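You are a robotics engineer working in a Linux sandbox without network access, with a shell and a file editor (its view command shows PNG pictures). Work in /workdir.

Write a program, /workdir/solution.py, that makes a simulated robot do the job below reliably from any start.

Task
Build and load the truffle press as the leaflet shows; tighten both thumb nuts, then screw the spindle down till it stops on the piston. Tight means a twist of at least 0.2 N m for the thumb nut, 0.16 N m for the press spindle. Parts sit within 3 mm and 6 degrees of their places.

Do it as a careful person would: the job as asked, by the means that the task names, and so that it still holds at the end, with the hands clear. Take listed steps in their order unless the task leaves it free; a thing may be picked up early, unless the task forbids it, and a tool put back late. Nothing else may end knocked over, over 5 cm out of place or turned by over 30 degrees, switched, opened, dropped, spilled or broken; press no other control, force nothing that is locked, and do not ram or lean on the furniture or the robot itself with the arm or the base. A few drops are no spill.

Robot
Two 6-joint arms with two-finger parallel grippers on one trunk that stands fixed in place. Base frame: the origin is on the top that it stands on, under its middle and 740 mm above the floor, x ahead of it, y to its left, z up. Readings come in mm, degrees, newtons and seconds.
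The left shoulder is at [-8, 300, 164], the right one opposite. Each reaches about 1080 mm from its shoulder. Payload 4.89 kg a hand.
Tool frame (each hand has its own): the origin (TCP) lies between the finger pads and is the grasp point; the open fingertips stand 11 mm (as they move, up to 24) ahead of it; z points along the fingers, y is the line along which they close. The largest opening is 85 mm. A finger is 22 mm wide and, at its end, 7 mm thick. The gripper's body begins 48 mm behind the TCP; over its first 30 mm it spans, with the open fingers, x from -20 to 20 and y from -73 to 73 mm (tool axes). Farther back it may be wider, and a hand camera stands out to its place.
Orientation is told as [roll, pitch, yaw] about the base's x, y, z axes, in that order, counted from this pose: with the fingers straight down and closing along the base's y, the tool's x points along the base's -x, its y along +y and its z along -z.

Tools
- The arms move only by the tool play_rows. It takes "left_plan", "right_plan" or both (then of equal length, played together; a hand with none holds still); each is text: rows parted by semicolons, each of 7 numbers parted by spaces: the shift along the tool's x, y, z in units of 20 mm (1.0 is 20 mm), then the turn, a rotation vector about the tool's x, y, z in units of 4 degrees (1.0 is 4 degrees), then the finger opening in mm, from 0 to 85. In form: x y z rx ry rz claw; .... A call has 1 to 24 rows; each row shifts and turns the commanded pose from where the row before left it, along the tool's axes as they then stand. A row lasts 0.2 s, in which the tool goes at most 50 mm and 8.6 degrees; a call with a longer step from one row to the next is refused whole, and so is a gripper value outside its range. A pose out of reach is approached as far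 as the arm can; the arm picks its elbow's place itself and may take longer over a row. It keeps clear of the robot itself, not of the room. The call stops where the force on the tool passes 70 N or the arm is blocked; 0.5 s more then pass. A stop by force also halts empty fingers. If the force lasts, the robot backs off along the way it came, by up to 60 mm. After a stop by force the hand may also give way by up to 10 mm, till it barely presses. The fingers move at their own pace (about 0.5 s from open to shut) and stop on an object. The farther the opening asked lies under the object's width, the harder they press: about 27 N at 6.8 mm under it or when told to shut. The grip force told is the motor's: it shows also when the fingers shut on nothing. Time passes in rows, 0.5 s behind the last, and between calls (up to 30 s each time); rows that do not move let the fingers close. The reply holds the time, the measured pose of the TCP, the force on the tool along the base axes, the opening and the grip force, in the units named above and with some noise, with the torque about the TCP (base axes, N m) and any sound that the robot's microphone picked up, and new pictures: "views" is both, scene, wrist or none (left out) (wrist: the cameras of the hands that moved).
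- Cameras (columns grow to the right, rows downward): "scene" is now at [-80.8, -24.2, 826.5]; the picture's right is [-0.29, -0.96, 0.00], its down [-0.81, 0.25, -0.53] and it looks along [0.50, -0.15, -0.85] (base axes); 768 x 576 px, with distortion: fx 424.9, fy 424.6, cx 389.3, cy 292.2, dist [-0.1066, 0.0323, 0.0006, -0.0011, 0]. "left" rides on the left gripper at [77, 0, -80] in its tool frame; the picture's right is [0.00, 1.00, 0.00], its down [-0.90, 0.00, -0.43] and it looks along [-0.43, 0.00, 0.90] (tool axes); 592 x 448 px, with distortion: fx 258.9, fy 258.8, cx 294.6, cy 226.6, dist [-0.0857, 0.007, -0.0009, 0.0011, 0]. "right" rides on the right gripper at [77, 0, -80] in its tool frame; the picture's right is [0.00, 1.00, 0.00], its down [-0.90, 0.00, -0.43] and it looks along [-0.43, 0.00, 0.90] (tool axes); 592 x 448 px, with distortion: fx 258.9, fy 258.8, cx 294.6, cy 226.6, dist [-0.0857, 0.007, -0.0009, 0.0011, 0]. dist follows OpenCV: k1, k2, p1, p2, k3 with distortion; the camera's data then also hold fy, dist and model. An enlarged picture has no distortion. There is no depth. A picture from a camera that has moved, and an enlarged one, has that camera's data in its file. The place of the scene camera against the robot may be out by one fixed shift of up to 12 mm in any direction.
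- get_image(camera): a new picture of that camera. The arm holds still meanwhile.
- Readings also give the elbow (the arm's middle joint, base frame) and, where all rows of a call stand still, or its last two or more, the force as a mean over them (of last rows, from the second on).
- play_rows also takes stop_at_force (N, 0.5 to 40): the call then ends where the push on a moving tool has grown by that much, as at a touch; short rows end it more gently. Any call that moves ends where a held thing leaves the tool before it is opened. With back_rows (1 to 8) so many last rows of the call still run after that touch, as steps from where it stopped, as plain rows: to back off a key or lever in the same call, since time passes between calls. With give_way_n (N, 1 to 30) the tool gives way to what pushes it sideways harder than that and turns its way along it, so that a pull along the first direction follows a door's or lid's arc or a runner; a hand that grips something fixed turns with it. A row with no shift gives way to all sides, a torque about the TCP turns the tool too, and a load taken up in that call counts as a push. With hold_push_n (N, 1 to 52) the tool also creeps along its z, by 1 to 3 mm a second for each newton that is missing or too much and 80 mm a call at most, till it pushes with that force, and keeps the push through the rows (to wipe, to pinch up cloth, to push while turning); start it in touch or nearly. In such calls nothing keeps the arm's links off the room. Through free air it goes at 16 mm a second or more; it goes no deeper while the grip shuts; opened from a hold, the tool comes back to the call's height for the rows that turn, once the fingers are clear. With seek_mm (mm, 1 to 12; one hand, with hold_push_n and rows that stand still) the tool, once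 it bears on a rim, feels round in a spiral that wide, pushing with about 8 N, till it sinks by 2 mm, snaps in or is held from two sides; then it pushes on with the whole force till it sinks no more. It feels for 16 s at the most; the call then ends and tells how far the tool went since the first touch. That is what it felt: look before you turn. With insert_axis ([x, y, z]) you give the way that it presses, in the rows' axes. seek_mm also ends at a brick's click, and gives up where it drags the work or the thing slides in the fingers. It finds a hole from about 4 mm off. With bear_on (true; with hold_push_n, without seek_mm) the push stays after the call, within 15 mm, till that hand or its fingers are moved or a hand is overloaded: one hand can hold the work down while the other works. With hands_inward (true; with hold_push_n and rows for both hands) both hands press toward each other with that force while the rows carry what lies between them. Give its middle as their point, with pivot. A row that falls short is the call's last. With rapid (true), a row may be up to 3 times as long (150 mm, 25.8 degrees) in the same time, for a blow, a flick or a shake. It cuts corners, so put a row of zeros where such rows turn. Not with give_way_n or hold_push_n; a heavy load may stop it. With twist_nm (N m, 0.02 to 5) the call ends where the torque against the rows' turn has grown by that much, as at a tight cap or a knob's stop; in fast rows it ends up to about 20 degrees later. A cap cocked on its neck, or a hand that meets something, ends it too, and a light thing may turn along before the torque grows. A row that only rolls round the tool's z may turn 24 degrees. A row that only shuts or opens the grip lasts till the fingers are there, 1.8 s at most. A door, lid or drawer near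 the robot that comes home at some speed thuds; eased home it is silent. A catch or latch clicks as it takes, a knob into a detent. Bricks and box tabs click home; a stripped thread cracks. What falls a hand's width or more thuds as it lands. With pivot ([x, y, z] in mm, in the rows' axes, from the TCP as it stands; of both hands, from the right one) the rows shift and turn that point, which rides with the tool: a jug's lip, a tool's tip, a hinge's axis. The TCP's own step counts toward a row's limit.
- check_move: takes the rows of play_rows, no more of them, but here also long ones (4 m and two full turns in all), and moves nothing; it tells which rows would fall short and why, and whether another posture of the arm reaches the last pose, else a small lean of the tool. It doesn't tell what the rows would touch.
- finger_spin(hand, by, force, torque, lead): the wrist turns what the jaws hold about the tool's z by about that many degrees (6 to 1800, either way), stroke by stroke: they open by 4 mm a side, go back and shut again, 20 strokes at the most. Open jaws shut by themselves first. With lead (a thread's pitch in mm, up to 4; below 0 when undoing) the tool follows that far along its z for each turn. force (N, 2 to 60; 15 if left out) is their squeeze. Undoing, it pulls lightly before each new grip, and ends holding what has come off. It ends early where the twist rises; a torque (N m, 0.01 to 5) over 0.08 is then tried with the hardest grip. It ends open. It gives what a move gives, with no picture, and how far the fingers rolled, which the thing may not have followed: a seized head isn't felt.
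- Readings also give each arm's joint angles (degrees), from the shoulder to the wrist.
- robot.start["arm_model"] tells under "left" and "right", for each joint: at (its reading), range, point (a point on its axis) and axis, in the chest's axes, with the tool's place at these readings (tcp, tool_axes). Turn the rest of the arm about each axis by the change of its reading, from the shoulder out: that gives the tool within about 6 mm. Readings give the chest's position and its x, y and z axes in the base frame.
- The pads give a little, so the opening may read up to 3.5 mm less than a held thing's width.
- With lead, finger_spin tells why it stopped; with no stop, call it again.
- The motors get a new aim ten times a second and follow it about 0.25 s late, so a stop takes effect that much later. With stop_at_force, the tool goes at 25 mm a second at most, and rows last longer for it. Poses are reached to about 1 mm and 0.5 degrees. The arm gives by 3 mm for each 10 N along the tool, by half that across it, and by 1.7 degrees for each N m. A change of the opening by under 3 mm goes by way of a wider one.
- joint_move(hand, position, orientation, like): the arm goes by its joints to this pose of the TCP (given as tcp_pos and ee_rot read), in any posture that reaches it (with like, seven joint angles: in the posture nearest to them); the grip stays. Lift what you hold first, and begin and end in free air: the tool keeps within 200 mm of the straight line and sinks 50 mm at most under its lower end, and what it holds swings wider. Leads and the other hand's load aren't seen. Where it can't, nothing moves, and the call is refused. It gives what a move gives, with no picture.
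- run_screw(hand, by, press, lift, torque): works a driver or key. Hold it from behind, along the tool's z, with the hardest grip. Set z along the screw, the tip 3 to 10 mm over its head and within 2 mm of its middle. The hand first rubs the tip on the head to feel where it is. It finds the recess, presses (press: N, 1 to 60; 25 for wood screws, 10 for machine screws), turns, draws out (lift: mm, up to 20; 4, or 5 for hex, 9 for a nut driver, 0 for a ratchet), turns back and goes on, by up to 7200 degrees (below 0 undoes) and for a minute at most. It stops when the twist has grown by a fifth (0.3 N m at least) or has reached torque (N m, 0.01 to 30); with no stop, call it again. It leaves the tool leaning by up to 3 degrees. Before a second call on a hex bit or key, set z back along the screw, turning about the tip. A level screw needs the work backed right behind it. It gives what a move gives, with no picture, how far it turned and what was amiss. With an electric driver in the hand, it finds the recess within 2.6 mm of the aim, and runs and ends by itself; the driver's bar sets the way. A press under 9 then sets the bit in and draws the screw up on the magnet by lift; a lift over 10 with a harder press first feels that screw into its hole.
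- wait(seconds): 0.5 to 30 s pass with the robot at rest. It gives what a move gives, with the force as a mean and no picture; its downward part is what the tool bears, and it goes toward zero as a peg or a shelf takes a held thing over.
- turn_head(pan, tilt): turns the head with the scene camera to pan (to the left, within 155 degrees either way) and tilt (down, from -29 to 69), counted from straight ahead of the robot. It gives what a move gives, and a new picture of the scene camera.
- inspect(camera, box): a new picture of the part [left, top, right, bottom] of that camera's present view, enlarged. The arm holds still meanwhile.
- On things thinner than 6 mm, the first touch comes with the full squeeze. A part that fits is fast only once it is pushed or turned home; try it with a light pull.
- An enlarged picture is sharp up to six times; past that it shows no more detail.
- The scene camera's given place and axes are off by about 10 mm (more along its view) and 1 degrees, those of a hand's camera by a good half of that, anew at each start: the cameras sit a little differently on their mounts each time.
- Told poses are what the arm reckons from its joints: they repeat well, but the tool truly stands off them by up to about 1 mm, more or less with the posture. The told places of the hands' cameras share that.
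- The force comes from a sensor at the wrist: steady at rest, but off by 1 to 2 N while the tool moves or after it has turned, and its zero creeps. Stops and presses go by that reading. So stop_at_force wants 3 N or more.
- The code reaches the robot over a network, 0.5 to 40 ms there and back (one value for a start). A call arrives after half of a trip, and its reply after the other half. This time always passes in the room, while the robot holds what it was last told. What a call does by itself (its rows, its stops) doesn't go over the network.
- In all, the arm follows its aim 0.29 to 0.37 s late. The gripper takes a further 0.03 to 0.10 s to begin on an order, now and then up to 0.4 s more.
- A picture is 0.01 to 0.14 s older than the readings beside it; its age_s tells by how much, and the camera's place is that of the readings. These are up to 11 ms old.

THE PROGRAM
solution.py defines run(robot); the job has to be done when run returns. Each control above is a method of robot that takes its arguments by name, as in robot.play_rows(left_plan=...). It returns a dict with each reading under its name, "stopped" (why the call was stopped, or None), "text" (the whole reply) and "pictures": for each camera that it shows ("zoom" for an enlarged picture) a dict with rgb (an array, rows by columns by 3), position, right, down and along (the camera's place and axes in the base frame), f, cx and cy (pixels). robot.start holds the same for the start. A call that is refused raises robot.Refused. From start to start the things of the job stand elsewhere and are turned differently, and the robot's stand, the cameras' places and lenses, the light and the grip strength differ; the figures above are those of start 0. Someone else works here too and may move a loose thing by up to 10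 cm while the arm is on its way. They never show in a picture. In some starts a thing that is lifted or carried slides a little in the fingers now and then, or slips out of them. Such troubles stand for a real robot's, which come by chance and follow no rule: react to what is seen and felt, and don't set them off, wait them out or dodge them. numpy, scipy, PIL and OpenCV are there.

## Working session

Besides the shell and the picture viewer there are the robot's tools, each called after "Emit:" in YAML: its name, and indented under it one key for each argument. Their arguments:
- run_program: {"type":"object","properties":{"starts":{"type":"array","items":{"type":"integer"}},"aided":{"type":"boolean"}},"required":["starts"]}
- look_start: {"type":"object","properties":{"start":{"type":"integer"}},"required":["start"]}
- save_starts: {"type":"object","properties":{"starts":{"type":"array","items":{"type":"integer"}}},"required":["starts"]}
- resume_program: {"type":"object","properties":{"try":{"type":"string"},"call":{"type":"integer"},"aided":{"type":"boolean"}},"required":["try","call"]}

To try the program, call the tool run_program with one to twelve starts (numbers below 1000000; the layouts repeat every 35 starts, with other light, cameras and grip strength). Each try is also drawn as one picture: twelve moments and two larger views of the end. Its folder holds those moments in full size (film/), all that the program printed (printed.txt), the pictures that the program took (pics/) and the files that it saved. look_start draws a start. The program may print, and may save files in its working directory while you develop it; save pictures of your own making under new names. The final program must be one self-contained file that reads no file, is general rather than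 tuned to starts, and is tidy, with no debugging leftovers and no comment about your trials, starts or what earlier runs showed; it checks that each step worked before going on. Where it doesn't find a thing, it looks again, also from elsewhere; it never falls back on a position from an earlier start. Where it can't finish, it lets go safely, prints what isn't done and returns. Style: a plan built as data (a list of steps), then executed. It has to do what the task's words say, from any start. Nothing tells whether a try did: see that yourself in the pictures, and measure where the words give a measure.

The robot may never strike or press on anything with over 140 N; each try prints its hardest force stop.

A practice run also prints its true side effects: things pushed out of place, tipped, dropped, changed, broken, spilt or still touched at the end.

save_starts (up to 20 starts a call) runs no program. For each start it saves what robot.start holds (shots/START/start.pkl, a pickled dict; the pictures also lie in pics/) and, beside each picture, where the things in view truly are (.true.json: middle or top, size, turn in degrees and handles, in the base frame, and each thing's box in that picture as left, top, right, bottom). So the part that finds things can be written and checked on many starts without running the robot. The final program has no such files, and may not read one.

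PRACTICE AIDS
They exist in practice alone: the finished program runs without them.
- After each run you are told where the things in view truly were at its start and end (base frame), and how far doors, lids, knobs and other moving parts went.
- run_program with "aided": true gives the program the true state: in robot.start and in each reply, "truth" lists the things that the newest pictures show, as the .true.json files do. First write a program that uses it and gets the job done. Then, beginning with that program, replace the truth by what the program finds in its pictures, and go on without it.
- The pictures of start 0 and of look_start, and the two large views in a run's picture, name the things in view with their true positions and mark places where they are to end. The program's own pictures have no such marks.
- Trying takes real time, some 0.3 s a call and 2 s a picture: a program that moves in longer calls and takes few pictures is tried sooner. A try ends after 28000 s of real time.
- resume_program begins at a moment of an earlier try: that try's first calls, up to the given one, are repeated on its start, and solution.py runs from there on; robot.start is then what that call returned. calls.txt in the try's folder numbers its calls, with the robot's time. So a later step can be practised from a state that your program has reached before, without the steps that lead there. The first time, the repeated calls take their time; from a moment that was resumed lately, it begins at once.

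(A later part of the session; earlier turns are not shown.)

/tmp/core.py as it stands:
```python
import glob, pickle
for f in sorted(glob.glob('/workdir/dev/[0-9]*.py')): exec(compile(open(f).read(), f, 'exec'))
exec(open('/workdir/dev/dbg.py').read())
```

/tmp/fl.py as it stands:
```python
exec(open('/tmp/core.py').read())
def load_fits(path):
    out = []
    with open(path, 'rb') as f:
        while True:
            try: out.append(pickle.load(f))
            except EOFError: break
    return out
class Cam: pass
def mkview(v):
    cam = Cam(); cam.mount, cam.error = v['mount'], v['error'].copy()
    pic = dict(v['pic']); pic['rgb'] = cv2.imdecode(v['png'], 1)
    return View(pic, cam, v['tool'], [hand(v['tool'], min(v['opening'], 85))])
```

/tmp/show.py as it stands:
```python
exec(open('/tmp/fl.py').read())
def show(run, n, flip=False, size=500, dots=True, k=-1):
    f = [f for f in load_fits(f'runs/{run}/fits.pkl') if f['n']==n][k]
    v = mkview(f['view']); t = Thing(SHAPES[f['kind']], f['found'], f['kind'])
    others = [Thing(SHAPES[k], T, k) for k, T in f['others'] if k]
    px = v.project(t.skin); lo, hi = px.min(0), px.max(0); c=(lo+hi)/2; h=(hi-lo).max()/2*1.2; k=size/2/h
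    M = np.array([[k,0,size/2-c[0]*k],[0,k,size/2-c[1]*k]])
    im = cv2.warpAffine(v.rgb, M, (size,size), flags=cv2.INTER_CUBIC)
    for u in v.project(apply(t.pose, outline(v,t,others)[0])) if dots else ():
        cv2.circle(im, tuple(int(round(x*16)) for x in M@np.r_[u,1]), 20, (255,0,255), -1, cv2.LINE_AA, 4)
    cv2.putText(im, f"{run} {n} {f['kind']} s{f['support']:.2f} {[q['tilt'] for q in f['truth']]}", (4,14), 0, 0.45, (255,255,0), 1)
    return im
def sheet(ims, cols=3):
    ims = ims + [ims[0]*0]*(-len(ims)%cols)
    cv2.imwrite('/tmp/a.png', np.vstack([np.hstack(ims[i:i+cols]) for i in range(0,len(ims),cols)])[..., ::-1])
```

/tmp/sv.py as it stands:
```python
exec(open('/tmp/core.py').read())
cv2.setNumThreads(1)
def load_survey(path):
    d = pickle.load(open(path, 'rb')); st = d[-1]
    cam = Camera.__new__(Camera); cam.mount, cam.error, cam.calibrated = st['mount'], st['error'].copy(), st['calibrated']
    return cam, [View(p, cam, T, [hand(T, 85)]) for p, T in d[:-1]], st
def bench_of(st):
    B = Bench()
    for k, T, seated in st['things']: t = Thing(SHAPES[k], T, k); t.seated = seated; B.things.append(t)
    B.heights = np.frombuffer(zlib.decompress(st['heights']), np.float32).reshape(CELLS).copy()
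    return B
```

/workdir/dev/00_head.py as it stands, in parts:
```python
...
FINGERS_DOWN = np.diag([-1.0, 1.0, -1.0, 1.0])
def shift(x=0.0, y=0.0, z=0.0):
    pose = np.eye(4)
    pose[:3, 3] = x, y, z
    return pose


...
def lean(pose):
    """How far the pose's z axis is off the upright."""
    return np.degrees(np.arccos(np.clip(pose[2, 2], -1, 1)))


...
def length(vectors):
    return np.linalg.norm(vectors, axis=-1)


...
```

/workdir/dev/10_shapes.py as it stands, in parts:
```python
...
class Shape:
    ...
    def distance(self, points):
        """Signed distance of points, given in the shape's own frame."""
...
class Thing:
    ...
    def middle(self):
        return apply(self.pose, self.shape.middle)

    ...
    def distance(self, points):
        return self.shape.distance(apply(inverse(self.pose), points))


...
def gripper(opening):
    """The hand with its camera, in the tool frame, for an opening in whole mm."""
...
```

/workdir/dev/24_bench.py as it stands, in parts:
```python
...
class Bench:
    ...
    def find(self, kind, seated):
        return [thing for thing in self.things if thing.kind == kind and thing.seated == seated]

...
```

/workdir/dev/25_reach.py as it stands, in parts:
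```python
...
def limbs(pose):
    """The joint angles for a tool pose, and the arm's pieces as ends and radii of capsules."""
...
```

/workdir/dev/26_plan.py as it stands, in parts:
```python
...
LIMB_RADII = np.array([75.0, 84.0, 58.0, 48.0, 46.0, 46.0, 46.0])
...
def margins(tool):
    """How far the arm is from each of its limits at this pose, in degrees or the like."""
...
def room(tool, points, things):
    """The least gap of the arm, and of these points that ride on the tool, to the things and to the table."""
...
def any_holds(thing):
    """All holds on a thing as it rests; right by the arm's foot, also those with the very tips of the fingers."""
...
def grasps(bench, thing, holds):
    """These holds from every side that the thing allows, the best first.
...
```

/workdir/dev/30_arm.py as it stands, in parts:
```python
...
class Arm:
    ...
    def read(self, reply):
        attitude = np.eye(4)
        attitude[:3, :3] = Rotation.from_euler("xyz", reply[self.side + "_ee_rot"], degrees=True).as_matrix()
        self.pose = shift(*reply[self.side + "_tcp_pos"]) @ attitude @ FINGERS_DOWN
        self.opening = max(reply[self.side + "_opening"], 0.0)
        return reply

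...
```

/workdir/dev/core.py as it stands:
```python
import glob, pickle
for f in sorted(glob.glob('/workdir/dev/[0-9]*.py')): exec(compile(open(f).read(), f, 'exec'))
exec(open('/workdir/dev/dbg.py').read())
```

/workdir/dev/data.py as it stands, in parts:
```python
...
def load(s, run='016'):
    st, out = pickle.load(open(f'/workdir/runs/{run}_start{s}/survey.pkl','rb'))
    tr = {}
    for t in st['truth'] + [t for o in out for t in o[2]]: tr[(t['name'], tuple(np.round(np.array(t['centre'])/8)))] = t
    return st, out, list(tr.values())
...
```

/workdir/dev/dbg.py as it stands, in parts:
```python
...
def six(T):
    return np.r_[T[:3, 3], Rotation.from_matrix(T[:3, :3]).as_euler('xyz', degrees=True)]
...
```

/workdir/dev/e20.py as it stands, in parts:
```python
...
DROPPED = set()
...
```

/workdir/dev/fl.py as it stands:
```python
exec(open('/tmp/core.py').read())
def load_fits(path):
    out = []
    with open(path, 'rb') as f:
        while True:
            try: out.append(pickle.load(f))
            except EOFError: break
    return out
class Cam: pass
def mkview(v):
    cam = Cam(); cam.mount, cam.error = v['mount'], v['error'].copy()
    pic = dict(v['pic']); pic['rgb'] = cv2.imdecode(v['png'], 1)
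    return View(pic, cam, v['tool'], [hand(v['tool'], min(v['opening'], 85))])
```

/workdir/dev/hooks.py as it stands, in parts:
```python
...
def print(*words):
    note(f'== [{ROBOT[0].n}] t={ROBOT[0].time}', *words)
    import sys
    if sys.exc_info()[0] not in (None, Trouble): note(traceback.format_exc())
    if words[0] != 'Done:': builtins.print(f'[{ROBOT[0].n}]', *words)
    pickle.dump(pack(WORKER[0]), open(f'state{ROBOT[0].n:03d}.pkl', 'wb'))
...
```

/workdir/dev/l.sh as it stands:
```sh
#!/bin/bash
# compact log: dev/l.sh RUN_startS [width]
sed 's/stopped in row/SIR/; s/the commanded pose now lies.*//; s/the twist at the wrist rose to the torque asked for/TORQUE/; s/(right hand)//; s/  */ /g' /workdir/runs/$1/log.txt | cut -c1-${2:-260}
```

Emit:
run_program:
  starts: [4,13,18,19,0]
  aided: true

```text
start 4: the program ran to its end; ended at 2057 s after 1188 calls; force stops 0; side effects: none; picture: runs/032_start4/film.png
truly, at the start (base frame, mm): press frame middle [390.0, -255.0, 95.0], turned -90.0 degrees; catch cup middle [235.0, -204.0, 13.0], turned -156.0 degrees; die holder middle [380.0, -91.0, 9.0], turned 10.0 degrees; brass die middle [224.0, -65.0, 8.0], turned 106.0 degrees; press barrel middle [495.0, -346.0, 40.0], turned -49.0 degrees; chilled paste roll middle [610.0, -11.0, 29.0], turned -107.0 degrees; press piston middle [495.0, -232.0, 12.0], turned -102.0 degrees; press crossbar middle [409.0, -493.0, 7.0], turned -4.0 degrees; thumb nut middle [399.0, -434.0, 8.0], turned 101.0 degrees; thumb nut middle [345.0, -367.0, 8.0], turned 104.0 degrees; press spindle middle [279.0, -417.0, 16.0], turned 164.0 degrees; fountain auger middle [450.0, 35.0, 88.0], turned -90.0 degrees; small white board middle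 [523.0, -70.0, 2.0], turned -90.0 degrees; auger holder middle [450.0, 35.0, 30.0], turned -90.0 degrees; leaflet middle [697.0, -267.0, 133.0], turned -89.0 degrees; fountain tower middle [428.0, 135.0, 70.0], turned -90.0 degrees
truly, at the end (base frame, mm): press frame middle [390.0, -255.0, 95.0], turned -90.0 degrees; catch cup middle [389.0, -254.0, 29.0], turned 153.0 degrees; die holder middle [390.0, -256.0, 65.0], turned -90.0 degrees; press barrel middle [391.0, -256.0, 104.0], turned -69.0 degrees; chilled paste roll middle [392.0, -256.0, 105.0], turned 47.0 degrees; press piston middle [390.0, -255.0, 146.0], turned 21.0 degrees; press crossbar middle [389.0, -255.0, 173.0], turned 90.0 degrees; thumb nut middle [390.0, -203.0, 193.0], turned 17.0 degrees; thumb nut middle [390.0, -307.0, 193.0], turned 113.0 degrees; press spindle middle [311.0, -494.0, 47.0], turned 82.0 degrees; fountain base middle [353.0, 270.0, 41.0], turned -90.0 degrees; fountain tower middle [428.0, 135.0, 70.0], turned -90.0 degrees; leaflet middle [689.0, 270.0, 133.0], turned -90.0 degrees; medium fountain tier middle [325.0, 45.0, 15.0], turned -90.0 degrees; fountain auger middle [450.0, 44.0, 88.0], turned -91.0 degrees; small fountain tier middle [265.0, 150.0, 13.0], turned -90.0 degrees
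[42] Trouble: something is in the way of the fingers at the cup
[115] Trouble: test drop of holder
[249] Trouble: test drop of die
[321] Trouble: test drop of barrel
[421] Trouble: the hand can't get at the barrel
[505] Trouble: test drop of roll
[620] Trouble: test drop of piston
[738] Trouble: test drop of crossbar
[820] Trouble: test drop of nut
[895] Trouble: test drop of nut
[964] Trouble: test drop of spindle
[997] Trouble: the hand can't get at the spindle
[1030] Trouble: the hand can't get at the spindle
[1061] Trouble: the hand can't get at the spindle
[1094] Trouble: the hand can't get at the spindle
[1125] Trouble: the hand can't get at the spindle
[1156] Trouble: the hand can't get at the spindle
[1187] Trouble: the hand can't get at the spindle
[1187] Giving up, as the hand can't get at the spindle. Not done: spindle in the crossbar
cpu 667 steps 12

start 13: the program ran to its end; ended at 1270 s after 477 calls; force stops 0; side effects: none; picture: runs/032_start13/film.png
truly, at the start (base frame, mm): press frame middle [350.0, -285.0, 95.0], turned -171.0 degrees; catch cup middle [494.0, 57.0, 13.0], turned 90.0 degrees; die holder middle [263.0, -101.0, 9.0], turned -43.0 degrees; brass die middle [52.0, -103.0, 8.0], turned -14.0 degrees; press barrel middle [496.0, -168.0, 40.0], turned -71.0 degrees; chilled paste roll middle [505.0, -94.0, 33.0], turned 16.0 degrees; press piston middle [289.0, -407.0, 12.0], turned -54.0 degrees; press crossbar middle [183.0, -256.0, 7.0], turned -90.0 degrees; thumb nut middle [482.0, -274.0, 8.0], turned 74.0 degrees; thumb nut middle [152.0, -368.0, 8.0], turned -164.0 degrees; press spindle middle [257.0, -510.0, 16.0], turned 53.0 degrees; fountain auger middle [400.0, 35.0, 88.0], turned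 -90.0 degrees; auger holder middle [400.0, 35.0, 30.0], turned -90.0 degrees; small white board middle [473.0, -70.0, 2.0], turned -90.0 degrees; gift box lid middle [380.0, -735.0, 30.0], turned -90.0 degrees; fountain tower middle [378.0, 135.0, 70.0], turned -90.0 degrees
truly, at the end (base frame, mm): press frame middle [349.0, -285.0, 95.0], turned -171.0 degrees; catch cup middle [349.0, -285.0, 29.0], turned 97.0 degrees; die holder middle [349.0, -285.0, 65.0], turned -171.0 degrees; press barrel middle [350.0, -285.0, 104.0], turned -114.0 degrees; chilled paste roll middle [349.0, -285.0, 105.0], turned 18.0 degrees; press piston middle [350.0, -285.0, 146.0], turned 87.0 degrees; press crossbar middle [349.0, -286.0, 173.0], turned -171.0 degrees; thumb nut middle [297.0, -293.0, 188.0], turned -166.0 degrees; thumb nut middle [400.0, -277.0, 188.0], turned -84.0 degrees; press spindle middle [349.0, -286.0, 205.0], turned 17.0 degrees; fountain base middle [303.0, 270.0, 41.0], turned -90.0 degrees; leaflet middle [639.0, 270.0, 133.0], turned -90.0 degrees; fountain tower middle [378.0, 135.0, 70.0], turned -90.0 degrees; spindle holder middle [410.0, -425.0, 20.0], turned -90.0 degrees; leaflet middle [647.0, -270.0, 133.0], turned -92.0 degrees; small fountain tier middle [215.0, 150.0, 13.0], turned -90.0 degrees
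[225] Trouble: what the hand held has slipped out
cpu 165 steps 16

start 18: the program ran to its end; ended at 264 s after 730 calls; force stops 0; side effects: none; picture: runs/032_start18/film.png
truly, at the start (base frame, mm): press frame middle [514.0, -210.0, 95.0], turned -77.0 degrees; catch cup middle [245.0, -277.0, 13.0], turned 23.0 degrees; die holder middle [379.0, -92.0, 9.0], turned 89.0 degrees; brass die middle [174.0, -171.0, 8.0], turned 80.0 degrees; press barrel middle [524.0, 65.0, 40.0], turned 15.0 degrees; chilled paste roll middle [371.0, -212.0, 29.0], turned 178.0 degrees; press crossbar middle [356.0, -478.0, 7.0], turned 48.0 degrees; thumb nut middle [313.0, -145.0, 8.0], turned -21.0 degrees; thumb nut middle [284.0, -196.0, 8.0], turned -3.0 degrees; press spindle middle [523.0, -486.0, 16.0], turned 154.0 degrees; fountain auger middle [450.0, 35.0, 88.0], turned -90.0 degrees; auger holder middle [450.0, 35.0, 30.0], turned -90.0 degrees; small white board middle [523.0, -70.0, 2.0], turned -90.0 degrees; short card divider middle [558.0, -690.0, 15.0], turned -90.0 degrees; short card divider middle [591.0, -690.0, 15.0], turned -90.0 degrees; gift box lid middle [430.0, -735.0, 30.0], turned -90.0 degrees
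truly, at the end (base frame, mm): press frame middle [514.0, -210.0, 95.0], turned -77.0 degrees; catch cup middle [321.0, -217.0, 13.0], turned 42.0 degrees; die holder middle [379.0, -92.0, 9.0], turned 89.0 degrees; brass die middle [174.0, -171.0, 8.0], turned 80.0 degrees; press barrel middle [524.0, 65.0, 40.0], turned 15.0 degrees; chilled paste roll middle [371.0, -212.0, 29.0], turned 178.0 degrees; press crossbar middle [356.0, -478.0, 7.0], turned 48.0 degrees; thumb nut middle [313.0, -145.0, 8.0], turned -21.0 degrees; thumb nut middle [282.0, -193.0, 8.0], turned 2.0 degrees; press spindle middle [523.0, -486.0, 16.0], turned 154.0 degrees; spindle holder middle [460.0, -425.0, 20.0], turned -90.0 degrees; small white board middle [523.0, -70.0, 2.0], turned -90.0 degrees; fountain base middle [353.0, 270.0, 41.0], turned -90.0 degrees; fountain auger middle [450.0, 35.0, 88.0], turned -90.0 degrees; medium fountain tier middle [325.0, 45.0, 15.0], turned -90.0 degrees; auger holder middle [450.0, 35.0, 30.0], turned -90.0 degrees
[49] Trouble: test drop of cup
[146] Trouble: there is no way to look over the table
[243] Trouble: there is no way to look over the table
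[340] Trouble: there is no way to look over the table
[437] Trouble: there is no way to look over the table
[534] Trouble: there is no way to look over the table
[631] Trouble: there is no way to look over the table
[728] Trouble: there is no way to look over the table
[728] Giving up, as there is no way to look over the table. Not done: catch cup in the ring; die holder over the posts; die in its holder; barrel on the die; paste roll in the barrel; piston on the roll; crossbar on the posts; first thumb nut on its stud; second thumb nut on its stud; spindle in the crossbar
[730] Trouble: the right arm was stopped: out of reach
cpu 230 steps 3

start 19: the program ran to its end; ended at 1262 s after 559 calls; force stops 0; side effects: none; picture: runs/032_start19/film.png
truly, at the start (base frame, mm): press frame middle [425.0, -500.0, 95.0], turned 2.0 degrees; catch cup middle [209.0, -389.0, 13.0], turned -155.0 degrees; die holder middle [244.0, -302.0, 9.0], turned 4.0 degrees; brass die middle [178.0, -504.0, 8.0], turned -59.0 degrees; press barrel middle [409.0, -250.0, 40.0], turned 97.0 degrees; chilled paste roll middle [296.0, -378.0, 29.0], turned 66.0 degrees; press piston middle [122.0, -689.0, 12.0], turned 17.0 degrees; press crossbar middle [343.0, -637.0, 7.0], turned -78.0 degrees; thumb nut middle [307.0, -471.0, 8.0], turned 94.0 degrees; thumb nut middle [560.0, -544.0, 8.0], turned -59.0 degrees; press spindle middle [444.0, -669.0, 16.0], turned -80.0 degrees; fountain tower middle [428.0, -65.0, 70.0], turned -90.0 degrees; fountain auger middle [450.0, -165.0, 88.0], turned -90.0 degrees; fountain base middle [353.0, 70.0, 41.0], turned -90.0 degrees; auger holder middle [450.0, -165.0, 30.0], turned -90.0 degrees; leaflet middle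 [689.0, 70.0, 133.0], turned -90.0 degrees
truly, at the end (base frame, mm): press frame middle [425.0, -500.0, 95.0], turned 2.0 degrees; catch cup middle [435.0, -495.0, 33.0], turned 5.0 degrees; die holder middle [383.0, -330.0, 31.0], turned 69.0 degrees; brass die middle [178.0, -504.0, 8.0], turned -59.0 degrees; press barrel middle [410.0, -248.0, 40.0], turned 97.0 degrees; chilled paste roll middle [272.0, -382.0, 29.0], turned 61.0 degrees; press piston middle [122.0, -689.0, 12.0], turned 17.0 degrees; press crossbar middle [343.0, -637.0, 7.0], turned -78.0 degrees; thumb nut middle [307.0, -471.0, 8.0], turned 94.0 degrees; thumb nut middle [560.0, -544.0, 8.0], turned -59.0 degrees; press spindle middle [444.0, -669.0, 16.0], turned -80.0 degrees; spindle holder middle [460.0, -625.0, 20.0], turned -90.0 degrees; leaflet middle [696.0, -480.0, 133.0], turned -90.0 degrees
[50] Trouble: test drop of cup
[120] Trouble: test drop of holder
[181] Trouble: the holder is not where it should be
[247] Trouble: the fingers missed the holder
[303] Trouble: the holder is not to be seen
[365] Trouble: the holder is not where it should be
[431] Trouble: the fingers missed the holder
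[494] Trouble: the hand can't get at the holder
[556] Trouble: the holder is not where it should be
[556] Giving up, as the holder is not where it should be. Not done: die holder over the posts; die in its holder; barrel on the die; paste roll in the barrel; piston on the roll; crossbar on the posts; first thumb nut on its stud; second thumb nut on its stud; spindle in the crossbar
cpu 516 steps 4

start 0: the program ran to its end; ended at 1224 s after 552 calls; force stops 0; side effects: none; picture: runs/032_start0/film.png
truly, at the start (base frame, mm): press frame middle [390.0, -255.0, 95.0], turned -90.0 degrees; catch cup middle [151.0, -152.0, 13.0], turned 70.0 degrees; die holder middle [375.0, -77.0, 9.0], turned -14.0 degrees; brass die middle [179.0, -250.0, 8.0], turned -42.0 degrees; press barrel middle [522.0, -171.0, 40.0], turned 106.0 degrees; chilled paste roll middle [482.0, -272.0, 29.0], turned -120.0 degrees; press piston middle [285.0, -214.0, 12.0], turned -15.0 degrees; press crossbar middle [222.0, -376.0, 7.0], turned 51.0 degrees; thumb nut middle [494.0, -511.0, 8.0], turned 49.0 degrees; thumb nut middle [335.0, -498.0, 8.0], turned 156.0 degrees; press spindle middle [362.0, -401.0, 16.0], turned -33.0 degrees; fountain auger middle [450.0, 35.0, 88.0], turned -90.0 degrees; auger holder middle [450.0, 35.0, 30.0], turned -90.0 degrees; small white board middle [523.0, -70.0, 2.0], turned -90.0 degrees; leaflet middle [698.0, -223.0, 133.0], turned -90.0 degrees; fountain tower middle [428.0, 135.0, 70.0], turned -90.0 degrees
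truly, at the end (base frame, mm): press frame middle [389.0, -255.0, 95.0], turned -89.0 degrees; catch cup middle [390.0, -255.0, 29.0], turned 17.0 degrees; die holder middle [205.0, -232.0, 19.0], turned 118.0 degrees; brass die middle [178.0, -250.0, 8.0], turned -43.0 degrees; press barrel middle [522.0, -171.0, 40.0], turned 106.0 degrees; chilled paste roll middle [482.0, -272.0, 29.0], turned -120.0 degrees; press piston middle [285.0, -214.0, 12.0], turned -15.0 degrees; press crossbar middle [222.0, -376.0, 7.0], turned 51.0 degrees; thumb nut middle [494.0, -511.0, 8.0], turned 49.0 degrees; thumb nut middle [335.0, -498.0, 8.0], turned 156.0 degrees; press spindle middle [362.0, -401.0, 16.0], turned -33.0 degrees; fountain base middle [353.0, 270.0, 41.0], turned -90.0 degrees; fountain tower middle [428.0, 135.0, 70.0], turned -90.0 degrees; leaflet middle [689.0, 270.0, 133.0], turned -90.0 degrees; spindle holder middle [460.0, -425.0, 20.0], turned -90.0 degrees; small fountain tier middle [265.0, 150.0, 13.0], turned -90.0 degrees
[49] Trouble: test drop of cup
[119] Trouble: test drop of holder
[185] Trouble: the fingers missed the holder
[242] Trouble: the holder is not to be seen
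[305] Trouble: the holder is not where it should be
[363] Trouble: the holder is not to be seen
[423] Trouble: the hand can't get at the holder
[491] Trouble: the fingers missed the holder
[549] Trouble: the holder is not to be seen
[549] Giving up, as the holder is not to be seen. Not done: die holder over the posts; die in its holder; barrel on the die; paste roll in the barrel; piston on the roll; crossbar on the posts; first thumb nut on its stud; second thumb nut on its stud; spindle in the crossbar
cpu 494 steps 4
```

```bash
cd /workdir
cat > dev/drops.sh <<'E'
#!/bin/bash
grep -E "DROPPED|TRUTH|LYING" /workdir/runs/$1/log.txt | sed 's/  */ /g' | cut -c1-130 | awk '/DROPPED/{printf "\n%s %s |", $2,$3} /TRUTH/{printf " true %s", $NF} /LYING/{printf " ; saw %s", $0}' | sed 's/LYING//g; s/err \[[^]]*\]//g; s/ yaw [-0-9.]*//g; s/  */ /g; s/true tilt/tt/g' | cut -c1-${2:-330}; echo
E
chmod +x dev/drops.sh; for s in 0 4 18 19; do echo -n "== $s"; dev/drops.sh 032_start$s; done; echo; dev/l.sh 032_start18 260 | sed -n '/\[49\] t/,/\[54\]/p'; dev/l.sh 032_start19 200 | grep -E "FIT.*cup"; dev/l.sh 032_start4 220 | sed -n '/\[3[89]\]/,/\[42\] t/p' | head -8; dev/l.sh 032_start13 100 | grep SURVEY; grep -h leant runs/032*/log.txt | cut -c1-220
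```

```text
== 0
cup 120 | true 0
holder 80 | true 20

== 4
holder 120 | true 180
die 80 | true 0
barrel 75 | true 90 ; saw barrel [ 204. -166. 25.] 89 tt 90 ; saw barrel [ 220. -120. 25.] 90 tt 90
roll 75 | true 90 ; saw roll [ 190. -128. 19.] 91 tt 90
piston 80 | true 129 ; saw piston [ 253. -298. 17.] 130 tt 129
crossbar 80 | true 0
nut 80 | true 180 true 0
nut 80 | true 0 true 0
spindle 77 | true 180

== 18
cup 100 | true 0

== 19
cup 100 | true 0
holder 100 | true 90


== [49] t=99.9 Trouble: test drop of cup
 [50] check right hand would fall short: row 8, 9, 10, 11, 12, 13 (row 8: the arm would meet the robot's body; short by 4.0 mm and 0.0 degrees; another posture of
 [51] check right hand would fall short: row 2, 3, 4, 5, 6, 7, 8, 9, 10, 11, 12, 13, 14, 15, 16, 17, 18, 19, 20, 21, 22, 23 (row 2: the arm would meet the robot's
 [52] check right hand would fall short: row 2, 3, 4, 5, 6, 7, 8, 9, 10, 11, 12, 13, 14, 15, 16, 17, 18, 19, 20, 21, 22, 23, 24 (row 2: the arm would meet the rob
 [53] check right hand would fall short: row 2, 3, 4, 5, 6, 7, 8, 9, 10, 11, 12, 13, 14, 15, 16, 17, 18, 19, 20, 21, 22, 23, 24 (row 2: the arm would meet the rob
 [54] check right hand would fall short: row 2, 3, 4, 5, 6, 7, 8, 9, 10, 11, 12, 13, 14, 15, 16, 17, 18, 19, 20, 21, 22, 23, 24 (row 2: the arm would meet the rob
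 FIT[39] cup s0.91 d[-0.36 -0.88 0. 0. 0. -0. ] at [ 209.55 -390.14 0. 0. 0. -1.14] err [ 0.66 -1.14 0. ] true tilt 0 yaw -155.0
 FIT[39] cup s0.70 d[-2.32 1.46 0. 0. -0. 0. ] at [ 207.58 -390.68 26. 180. 0. -1.14] err [-1.31 -1.68 0. ] true tilt 0 yaw -155.0
 FIT[87] cup s0.76 d[0.47 0.94 0. 0. 0. 0. ] at [ 322.52 -374.55 0. 0. 0. 0. ] err [1.63 0.45 0. ] true tilt 0 yaw -6.0
 FIT[87] cup s0.49 d[ 1.51 -0.88 0. 0. 0. 0. ] at [ 323.56 -374.6 26. 180. 0. 0. ] err [2.67 0.4 0. ] true tilt 0 yaw -6.0
 FIT[94] cup inhand s0.75 d[ 1.03 0.42 -0.18 -0.26 -0.04 -0. ] at [ 424.59 -501.22 207.72 0.26 -0.14 31.4 ] err [-0.31 -0.23 0.72] true tilt 0 yaw 25.0
 FIT[104] cup s0.90 d[ 0.6 0.38 1.33 0.03 -0.08 -0. ] at [ 425.91 -499.88 17.33 0.03 -0.08 1.53] err [0. 0.12 1.33] true tilt 0 yaw 25.0
 FIT[39] cup s0.93 d[-0.32 -0.09 0. 0. 0. -0. ] at [ 234.69 -204.21 0. 0. 0. -1.21] err [-0.2 -0.21 0. ] true tilt 0 yaw -156.0
 FIT[39] cup s0.51 d[-1.27 -0.02 0. 0. 0. 0. ] at [ 233.75 -204.08 26. 180. 0. -1.21] err [-1.14 -0.08 0. ] true tilt 0 yaw -156.0
 [41] 83.7 play_r4 [234.5 -204.3 53.2] [0.1 -10.0 169.0] F[3.7 -1.0 0.0] M[0.13 0.44 0.12] o78.0 g0.1 
 [42] 85.4 play_r9 {'stop_at_force': 6} [235.0 -203.5 40.7] [-0.2 -10.0 169.0] F[-0.5 -0.1 2.4] M[0.02 -0.01 0.03] o78.5 g0.4 SIR 6 : TOUCH; 
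== [42] t=85.4 Trouble: something is in the way of the fingers at the cup
 SURVEY[55] 16 views 60s cam [ 0.99 -2.02 4.54 -0.37 0.43 -0.5 ] frame [ 350 -285 95]; stand [ 410 -
 SURVEY[259] 10 views 11s cam [ 0.99 -2.02 4.54 -0.37 0.43 -0.5 ] frame [ 350 -284 95]; stand [ 410 
  [161] 351.4 play_r7 {'stop_at_force': 6} [282.4 -50.1 26.2] [-0.6 -39.6 141.7] F[-0.4 -0.3 -0.3] M[0.05 -0.02 -0.05] o85.2 g0.1 the right forearm leant on something, up to 60 N | hardest press of base, trunk or arm so 
  [162] 353.1 play_r2  [281.9 -50.1 26.4] [-0.7 -39.7 141.6] F[3.6 1.1 9.9] M[0.09 0.0 -0.06] o61.9 g37.5 the right forearm leant on something, up to 68 N | hardest press of base, trunk or arm so far: 67 N
  [176] 366.0 play_r24  [234.6 -157.7 213.2] [54.4 29.4 20.8] F[-3.7 -0.5 0.4] M[-0.12 -0.28 -0.44] o61.9 g37.3 the right forearm leant on something, up to 12 N | hardest press of base, trunk or arm so far: 67 N
```

```bash
cd /workdir; cat > /tmp/t66.py <<'E'
exec(open('/tmp/show.py').read())
def ns(run, kind): return sorted({f['n'] for f in load_fits(f'runs/{run}/fits.pkl') if f['kind']==kind})
print(ns('032_start0','holder'), ns('032_start19','holder'), ns('032_start19','cup'))
sheet([show('032_start0',ns('032_start0','holder')[1]), show('032_start19',ns('032_start19','holder')[2]), show('032_start19',ns('032_start19','cup')[-1])])
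E
python3 /tmp/t66.py; ls runs/032_start4/film | tail -3
```

```text
[109, 176, 180, 242, 299, 305, 363, 419, 423, 480, 486, 549] [110, 176, 181, 238, 242, 303, 360, 365, 422, 426, 488, 494, 551, 556] [39, 87, 94, 104]
09_1435s.png
10_1766s.png
11_2057s.png
```

View /tmp/a.png

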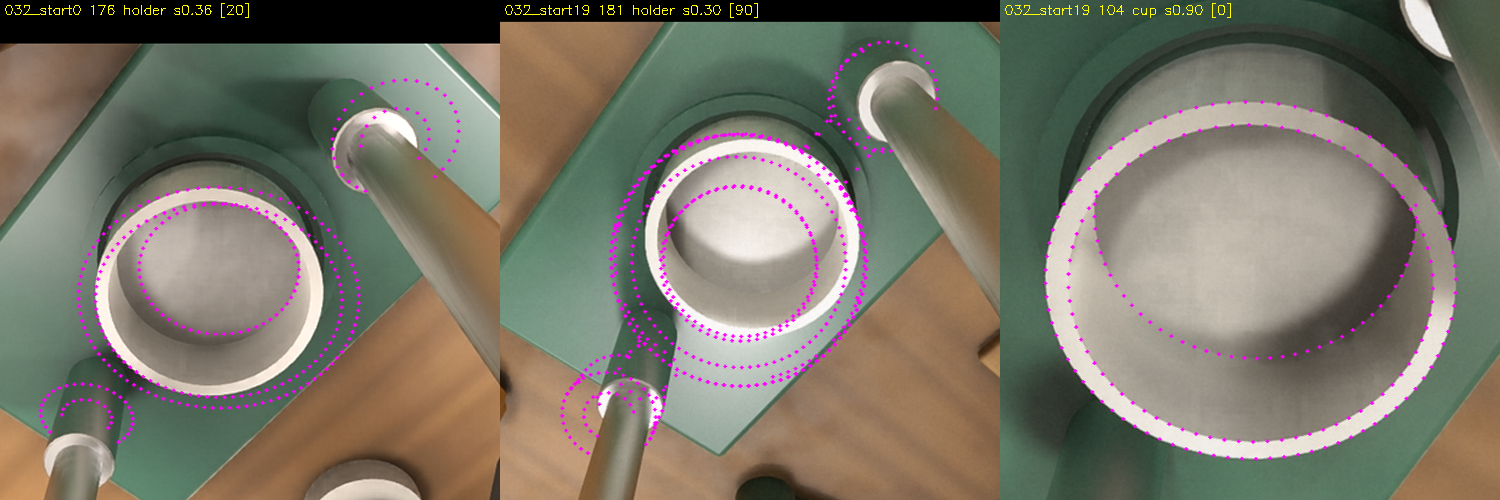

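```bash
cd /workdir; dev/l.sh 032_start4 170 | sed -n '/\[15[5-9]\]/,/\[177\]/p' | head -24; dev/l.sh 032_start4 400 | grep "SURVEY\[14"; cat /tmp/t56.py; ls runs/032_start4/*.pkl | tr '\n' ' ' | sed 's/runs.032_start4.//g'
```

```text
 [156] 347.2 play_r18 [279.8 -50.1 97.7] [0.0 -40.0 141.4] F[-3.1 1.9 0.2] M[-0.16 -0.34 -0.05] o85.2 g0.1 
 FIT[158] holder s0.69 d[-0.7 0.27 0. 0. 0. -0.13] at [276.64 -47.32 18. 180. 0. 121.3 ] err [-0.36 -0.32 0. ] true tilt 180 yaw -59.0
 FIT[158] holder s0.32 d[ 1.19 0.56 0. 0. 0. -0.37] at [274.95 -46.14 0. -0. 0. 120.79] err [-2.05 0.86 0. ] true tilt 180 yaw -59.0
 [160] 349.4 play_r4 [279.9 -50.4 45.2] [0.0 -40.0 141.3] F[-3.1 1.6 1.0] M[-0.17 -0.41 -0.05] o85.2 g0.1 
 [161] 351.4 play_r7 {'stop_at_force': 6} [282.4 -50.1 26.2] [-0.6 -39.6 141.7] F[-0.4 -0.3 -0.3] M[0.05 -0.02 -0.05] o85.2 g0.1 the right forearm leant on something, up 
 [162] 353.1 play_r2 [281.9 -50.1 26.4] [-0.7 -39.7 141.6] F[3.6 1.1 9.9] M[0.09 0.0 -0.06] o61.9 g37.5 the right forearm leant on something, up to 68 N | hardest press o
 [163] check right hand would fall short: row 23, 24 (row 23: the arm would meet the robot's body; short by 51.0 mm and 0.0 degrees; another posture of the arm rea
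 [164] check right hand would fall short: row 23, 24 (row 23: the arm would meet the robot's body; short by 54.0 mm and 0.0 degrees; another posture of the arm rea
 [165] check right hand would fall short: row 23, 24 (row 23: the arm would meet the robot's body; short by 54.0 mm and 0.0 degrees; another posture of the arm rea
 [166] check right hand would fall short: row 23, 24 (row 23: the arm would meet the robot's body; short by 55.0 mm and 0.0 degrees; another posture of the arm rea
 [167] check right hand would fall short: row 23, 24 (row 23: the arm would meet the robot's body; short by 56.0 mm and 0.0 degrees; another posture of the arm rea
 [168] check right hand would fall short: row 23, 24 (row 23: the arm would meet the robot's body; short by 52.0 mm and 0.0 degrees; another posture of the arm rea
 [169] check right hand would fall short: row 22, 23, 24 (row 22: the arm would meet the robot's body; short by 44.0 mm and 0.0 degrees; another posture of the arm
 [170] check right hand would fall short: row 22, 23, 24 (row 22: the arm would meet the robot's body; short by 43.0 mm and 0.0 degrees; another posture of the arm
 [171] check right hand would fall short: row 22, 23, 24 (row 22: the arm would meet the robot's body; short by 32.0 mm and 0.0 degrees; another posture of the arm
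 [172] check right hand would fall short: row 22, 23, 24 (row 22: the arm would meet the robot's body; short by 31.0 mm and 0.0 degrees; another posture of the arm
 [173] check right hand would fall short: row 22, 23, 24 (row 22: the arm would meet the robot's body; short by 38.0 mm and 0.0 degrees; another posture of the arm
 [174] check right hand would fall short: row 22, 23, 24 (row 22: the arm would meet the robot's body; short by 8.0 mm and 0.0 degrees; another posture of the arm 
 [176] 366.0 play_r24 [234.6 -157.7 213.2] [54.4 29.4 20.8] F[-3.7 -0.5 0.4] M[-0.12 -0.28 -0.44] o61.9 g37.3 the right forearm leant on something, up to 12 N | hardest p
 [177] 369.6 play_r15 [217.8 -173.2 133.3] [-0.5 69.9 -60.4] F[-5.2 -1.2 0.1] M[-0.11 -0.19 -0.76] o61.9 g38.0 hardest press of base, trunk or arm so far: 67 N
 SURVEY[149] 10 views 15s cam [ 1.21 1.03 -3.68 -0.39 0.03 -0.08] frame [ 390 -255 95]; piston [ 495 -233 12]; stand [ 460 -425 20]; barrel [ 495 -347 40]; die [225 -66 8]; crossbar [ 408 -493 7]; roll [610 -13 30]; nut [ 399 -435 8]; nut [ 345 -367 8]; holder [277 -47 9]; spindle [ 279 -419 17] t78
exec(open('/tmp/sv.py').read())
import sys
st = pickle.load(open(sys.argv[1], 'rb')); B = bench_of(st)
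im = np.dstack([np.uint8(255 - np.clip(B.heights * 1.6, 0, 200))] * 3)
k = 2; im = cv2.resize(im, None, fx=k, fy=k, interpolation=cv2.INTER_NEAREST)
def px(p): return np.int32((np.atleast_2d(p)[:, :2] - CORNER)[:, ::-1] / CELL * k)
for t in B.things + ROBOT_FEET:
    for piece in t.shape.pieces: cv2.polylines(im, [cv2.convexHull(px(apply(t.pose, piece)))], True, (0, 0, 200), 1)
for r in (200, 285): cv2.circle(im, tuple(px(FOOT)[0].tolist()), int(r / CELL * k), (200, 0, 0), 1)
im = np.ascontiguousarray(im[::-1, ::-1])
for t in B.things:
    u = px(t.middle)[0]; cv2.putText(im, f'{t.kind} {t.middle[0]:.0f},{t.middle[1]:.0f}', (im.shape[1] - u[0] - 40, im.shape[0] - u[1]), 0, 0.45, (0, 120, 0), 1)
cv2.imwrite('/tmp/a.png', im)
fits.pkl state003.pkl state034.pkl state042.pkl state100.pkl state1030.pkl state1061.pkl state1094.pkl state1125.pkl state115.pkl state1156.pkl state1187.pkl state233.pkl state249.pkl state306.pkl state321.pkl state421.pkl state491.pkl state505.pkl state606.pkl state620.pkl state723.pkl state738.pkl state804.pkl state820.pkl state875.pkl state895.pkl state949.pkl state964.pkl state997.pkl survey034.pkl survey077.pkl survey1030.pkl survey1061.pkl survey1094.pkl survey1125.pkl survey1156.pkl survey1187.pkl survey149.pkl survey213.pkl survey283.pkl survey355.pkl survey402.pkl survey455.pkl survey538.pkl survey586.pkl survey653.pkl survey701.pkl survey771.pkl survey854.pkl survey928.pkl survey997.pkl 
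```

```bash
cd /workdir; cat > /tmp/t68.py <<'E'
exec(open('/tmp/sv.py').read())
def TP(p, r): 
    a = np.eye(4); a[:3,:3] = Rotation.from_euler('xyz', r, degrees=True).as_matrix(); return shift(*p) @ a @ FINGERS_DOWN
st = pickle.load(open('runs/032_start4/state233.pkl','rb')); B = bench_of(st)
T = TP([279.9,-50.4,26],[0,-40,141.4]); j, ends = limbs(T); print(j); print(ends)
fr = B.frame
for i,e in enumerate(ends):
    pts = np.linspace(e[0], e[1], 30); print(i, LIMB_RADII[i], 'frame', fr.distance(pts).min().round(0), 'auger', (length(pts[:,:2]-[450,35])+np.maximum(pts[:,2]-176,0)).min().round(0), 'minz', pts[:,2].min().round(0))
print(room(T, gripper(85).skin, [fr]), margins(T))
print('stuck 18'); st = pickle.load(open('runs/032_start18/state146.pkl','rb')); T = st['aim']; print(six(T @ FINGERS_DOWN), limbs(T)[0], margins(T)); print(limbs(T)[1])
st = pickle.load(open('runs/032_start4/state997.pkl','rb')); B = bench_of(st); th = B.find('spindle', False)[0]
print('spindle', th.middle, lean(th.pose), [ (t.kind, t.middle.round()) for t in B.things if not t.seated])
G = grasps(B, th, any_holds(th)); print(len(G), len(any_holds(th)))
E
python3 /tmp/t68.py; grep -A3 "\[161\]" runs/032_start4/calls.txt | head -3 | cut -c1-200;  dev/l.sh 032_start4 300 | grep "SURVEY\[997"; dev/l.sh 032_start4 200 | sed -n '/\[964\] t/,/\[1030\] t/p' | grep -v play_r | head
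```

```text
[  20.74   14.29  131.74  122.87   56.43 -127.74]
[[[  60.   -420.      0.  ]
  [  60.   -420.    164.  ]]

 [[  60.   -420.    164.  ]
  [   6.89 -279.72  164.  ]]

 [[  11.14 -290.94  164.  ]
  [ 109.26 -253.79  575.85]]

 [[ 155.64 -376.31  575.85]
  [ 360.45 -298.77  250.73]]

 [[ 362.93 -305.32  250.73]
  [ 315.49 -180.    250.73]]

 [[ 302.59 -184.88  256.63]
  [ 401.47 -147.45  211.38]]

 [[ 409.   -153.46  222.87]
  [ 348.72 -105.34  130.95]]]
0 75.0 frame 292.0 auger 599.0 minz 0.0
1 84.0 frame 328.0 auger 543.0 minz 164.0
2 58.0 frame 361.0 auger 545.0 minz 164.0
3 48.0 frame 67.0 auger 420.0 minz 251.0
4 46.0 frame 65.0 auger 328.0 minz 251.0
5 46.0 frame 56.0 auger 224.0 minz 211.0
6 46.0 frame 59.0 auger 173.0 minz 131.0
9.818260482682916 [ 26.26  39.91 139.26  94.29 177.87  34.43  43.26  93.16  55.74  57.4   27.14  47.95  43.96  72.69]
stuck 18
[ 319.87 -281.85   97.06    0.09   69.94  -89.88] [-48.11  -4.53 148.7   80.29  51.18  17.05] [  9.3   45.57 111.89  75.47 135.29  29.18 153.95  39.46   0.37   3.27  27.89  82.36  60.95 109.77]
[[[  60.   -420.      0.  ]
  [  60.   -420.    164.  ]]

 [[  60.   -420.    164.  ]
  [ 171.67 -319.85  164.  ]]

 [[ 162.74 -327.86  164.  ]
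  [ 140.34 -302.89  587.67]]

 [[  42.82 -390.36  587.67]
  [ 196.02 -561.19  269.86]]

 [[ 190.81 -565.86  269.86]
  [ 290.57 -476.4   269.86]]

 [[ 286.16 -471.48  283.32]
  [ 319.96 -509.17  180.07]]

 [[ 319.97 -523.26  185.21]
  [ 319.92 -410.54  144.05]]]
spindle [ 369.9  -657.6    18.17] 83.50779369297112 [('stand', array([ 460., -425.,   20.])), ('spindle', array([ 370., -658.,   18.]))]
0 26
 SURVEY[997] 10 views 9s cam [ 1.21 1.03 -3.68 -0.39 0.03 -0.08] frame [ 390 -255 95]; stand [ 460 -425 20]; spindle [ 370 -658 18] t84
== [964] t=1738.0 Trouble: test drop of spindle
 SURVEY[997] 10 views 9s cam [ 1.21 1.03 -3.68 -0.39 0.03 -0.08] frame [ 390 -255 95]; stand [ 460 -425 20]; spindle [ 370 -658 18] t84
== [997] t=1781.5 Trouble: the hand can't get at the spindle
 SURVEY[1030] 10 views 6s cam [ 1.21 1.03 -3.68 -0.39 0.03 -0.08] frame [ 390 -255 95]; stand [ 460 -425 20]; spindle [ 372 -657 16] t82
== [1030] t=1830.5 Trouble: the hand can't get at the spindle
```

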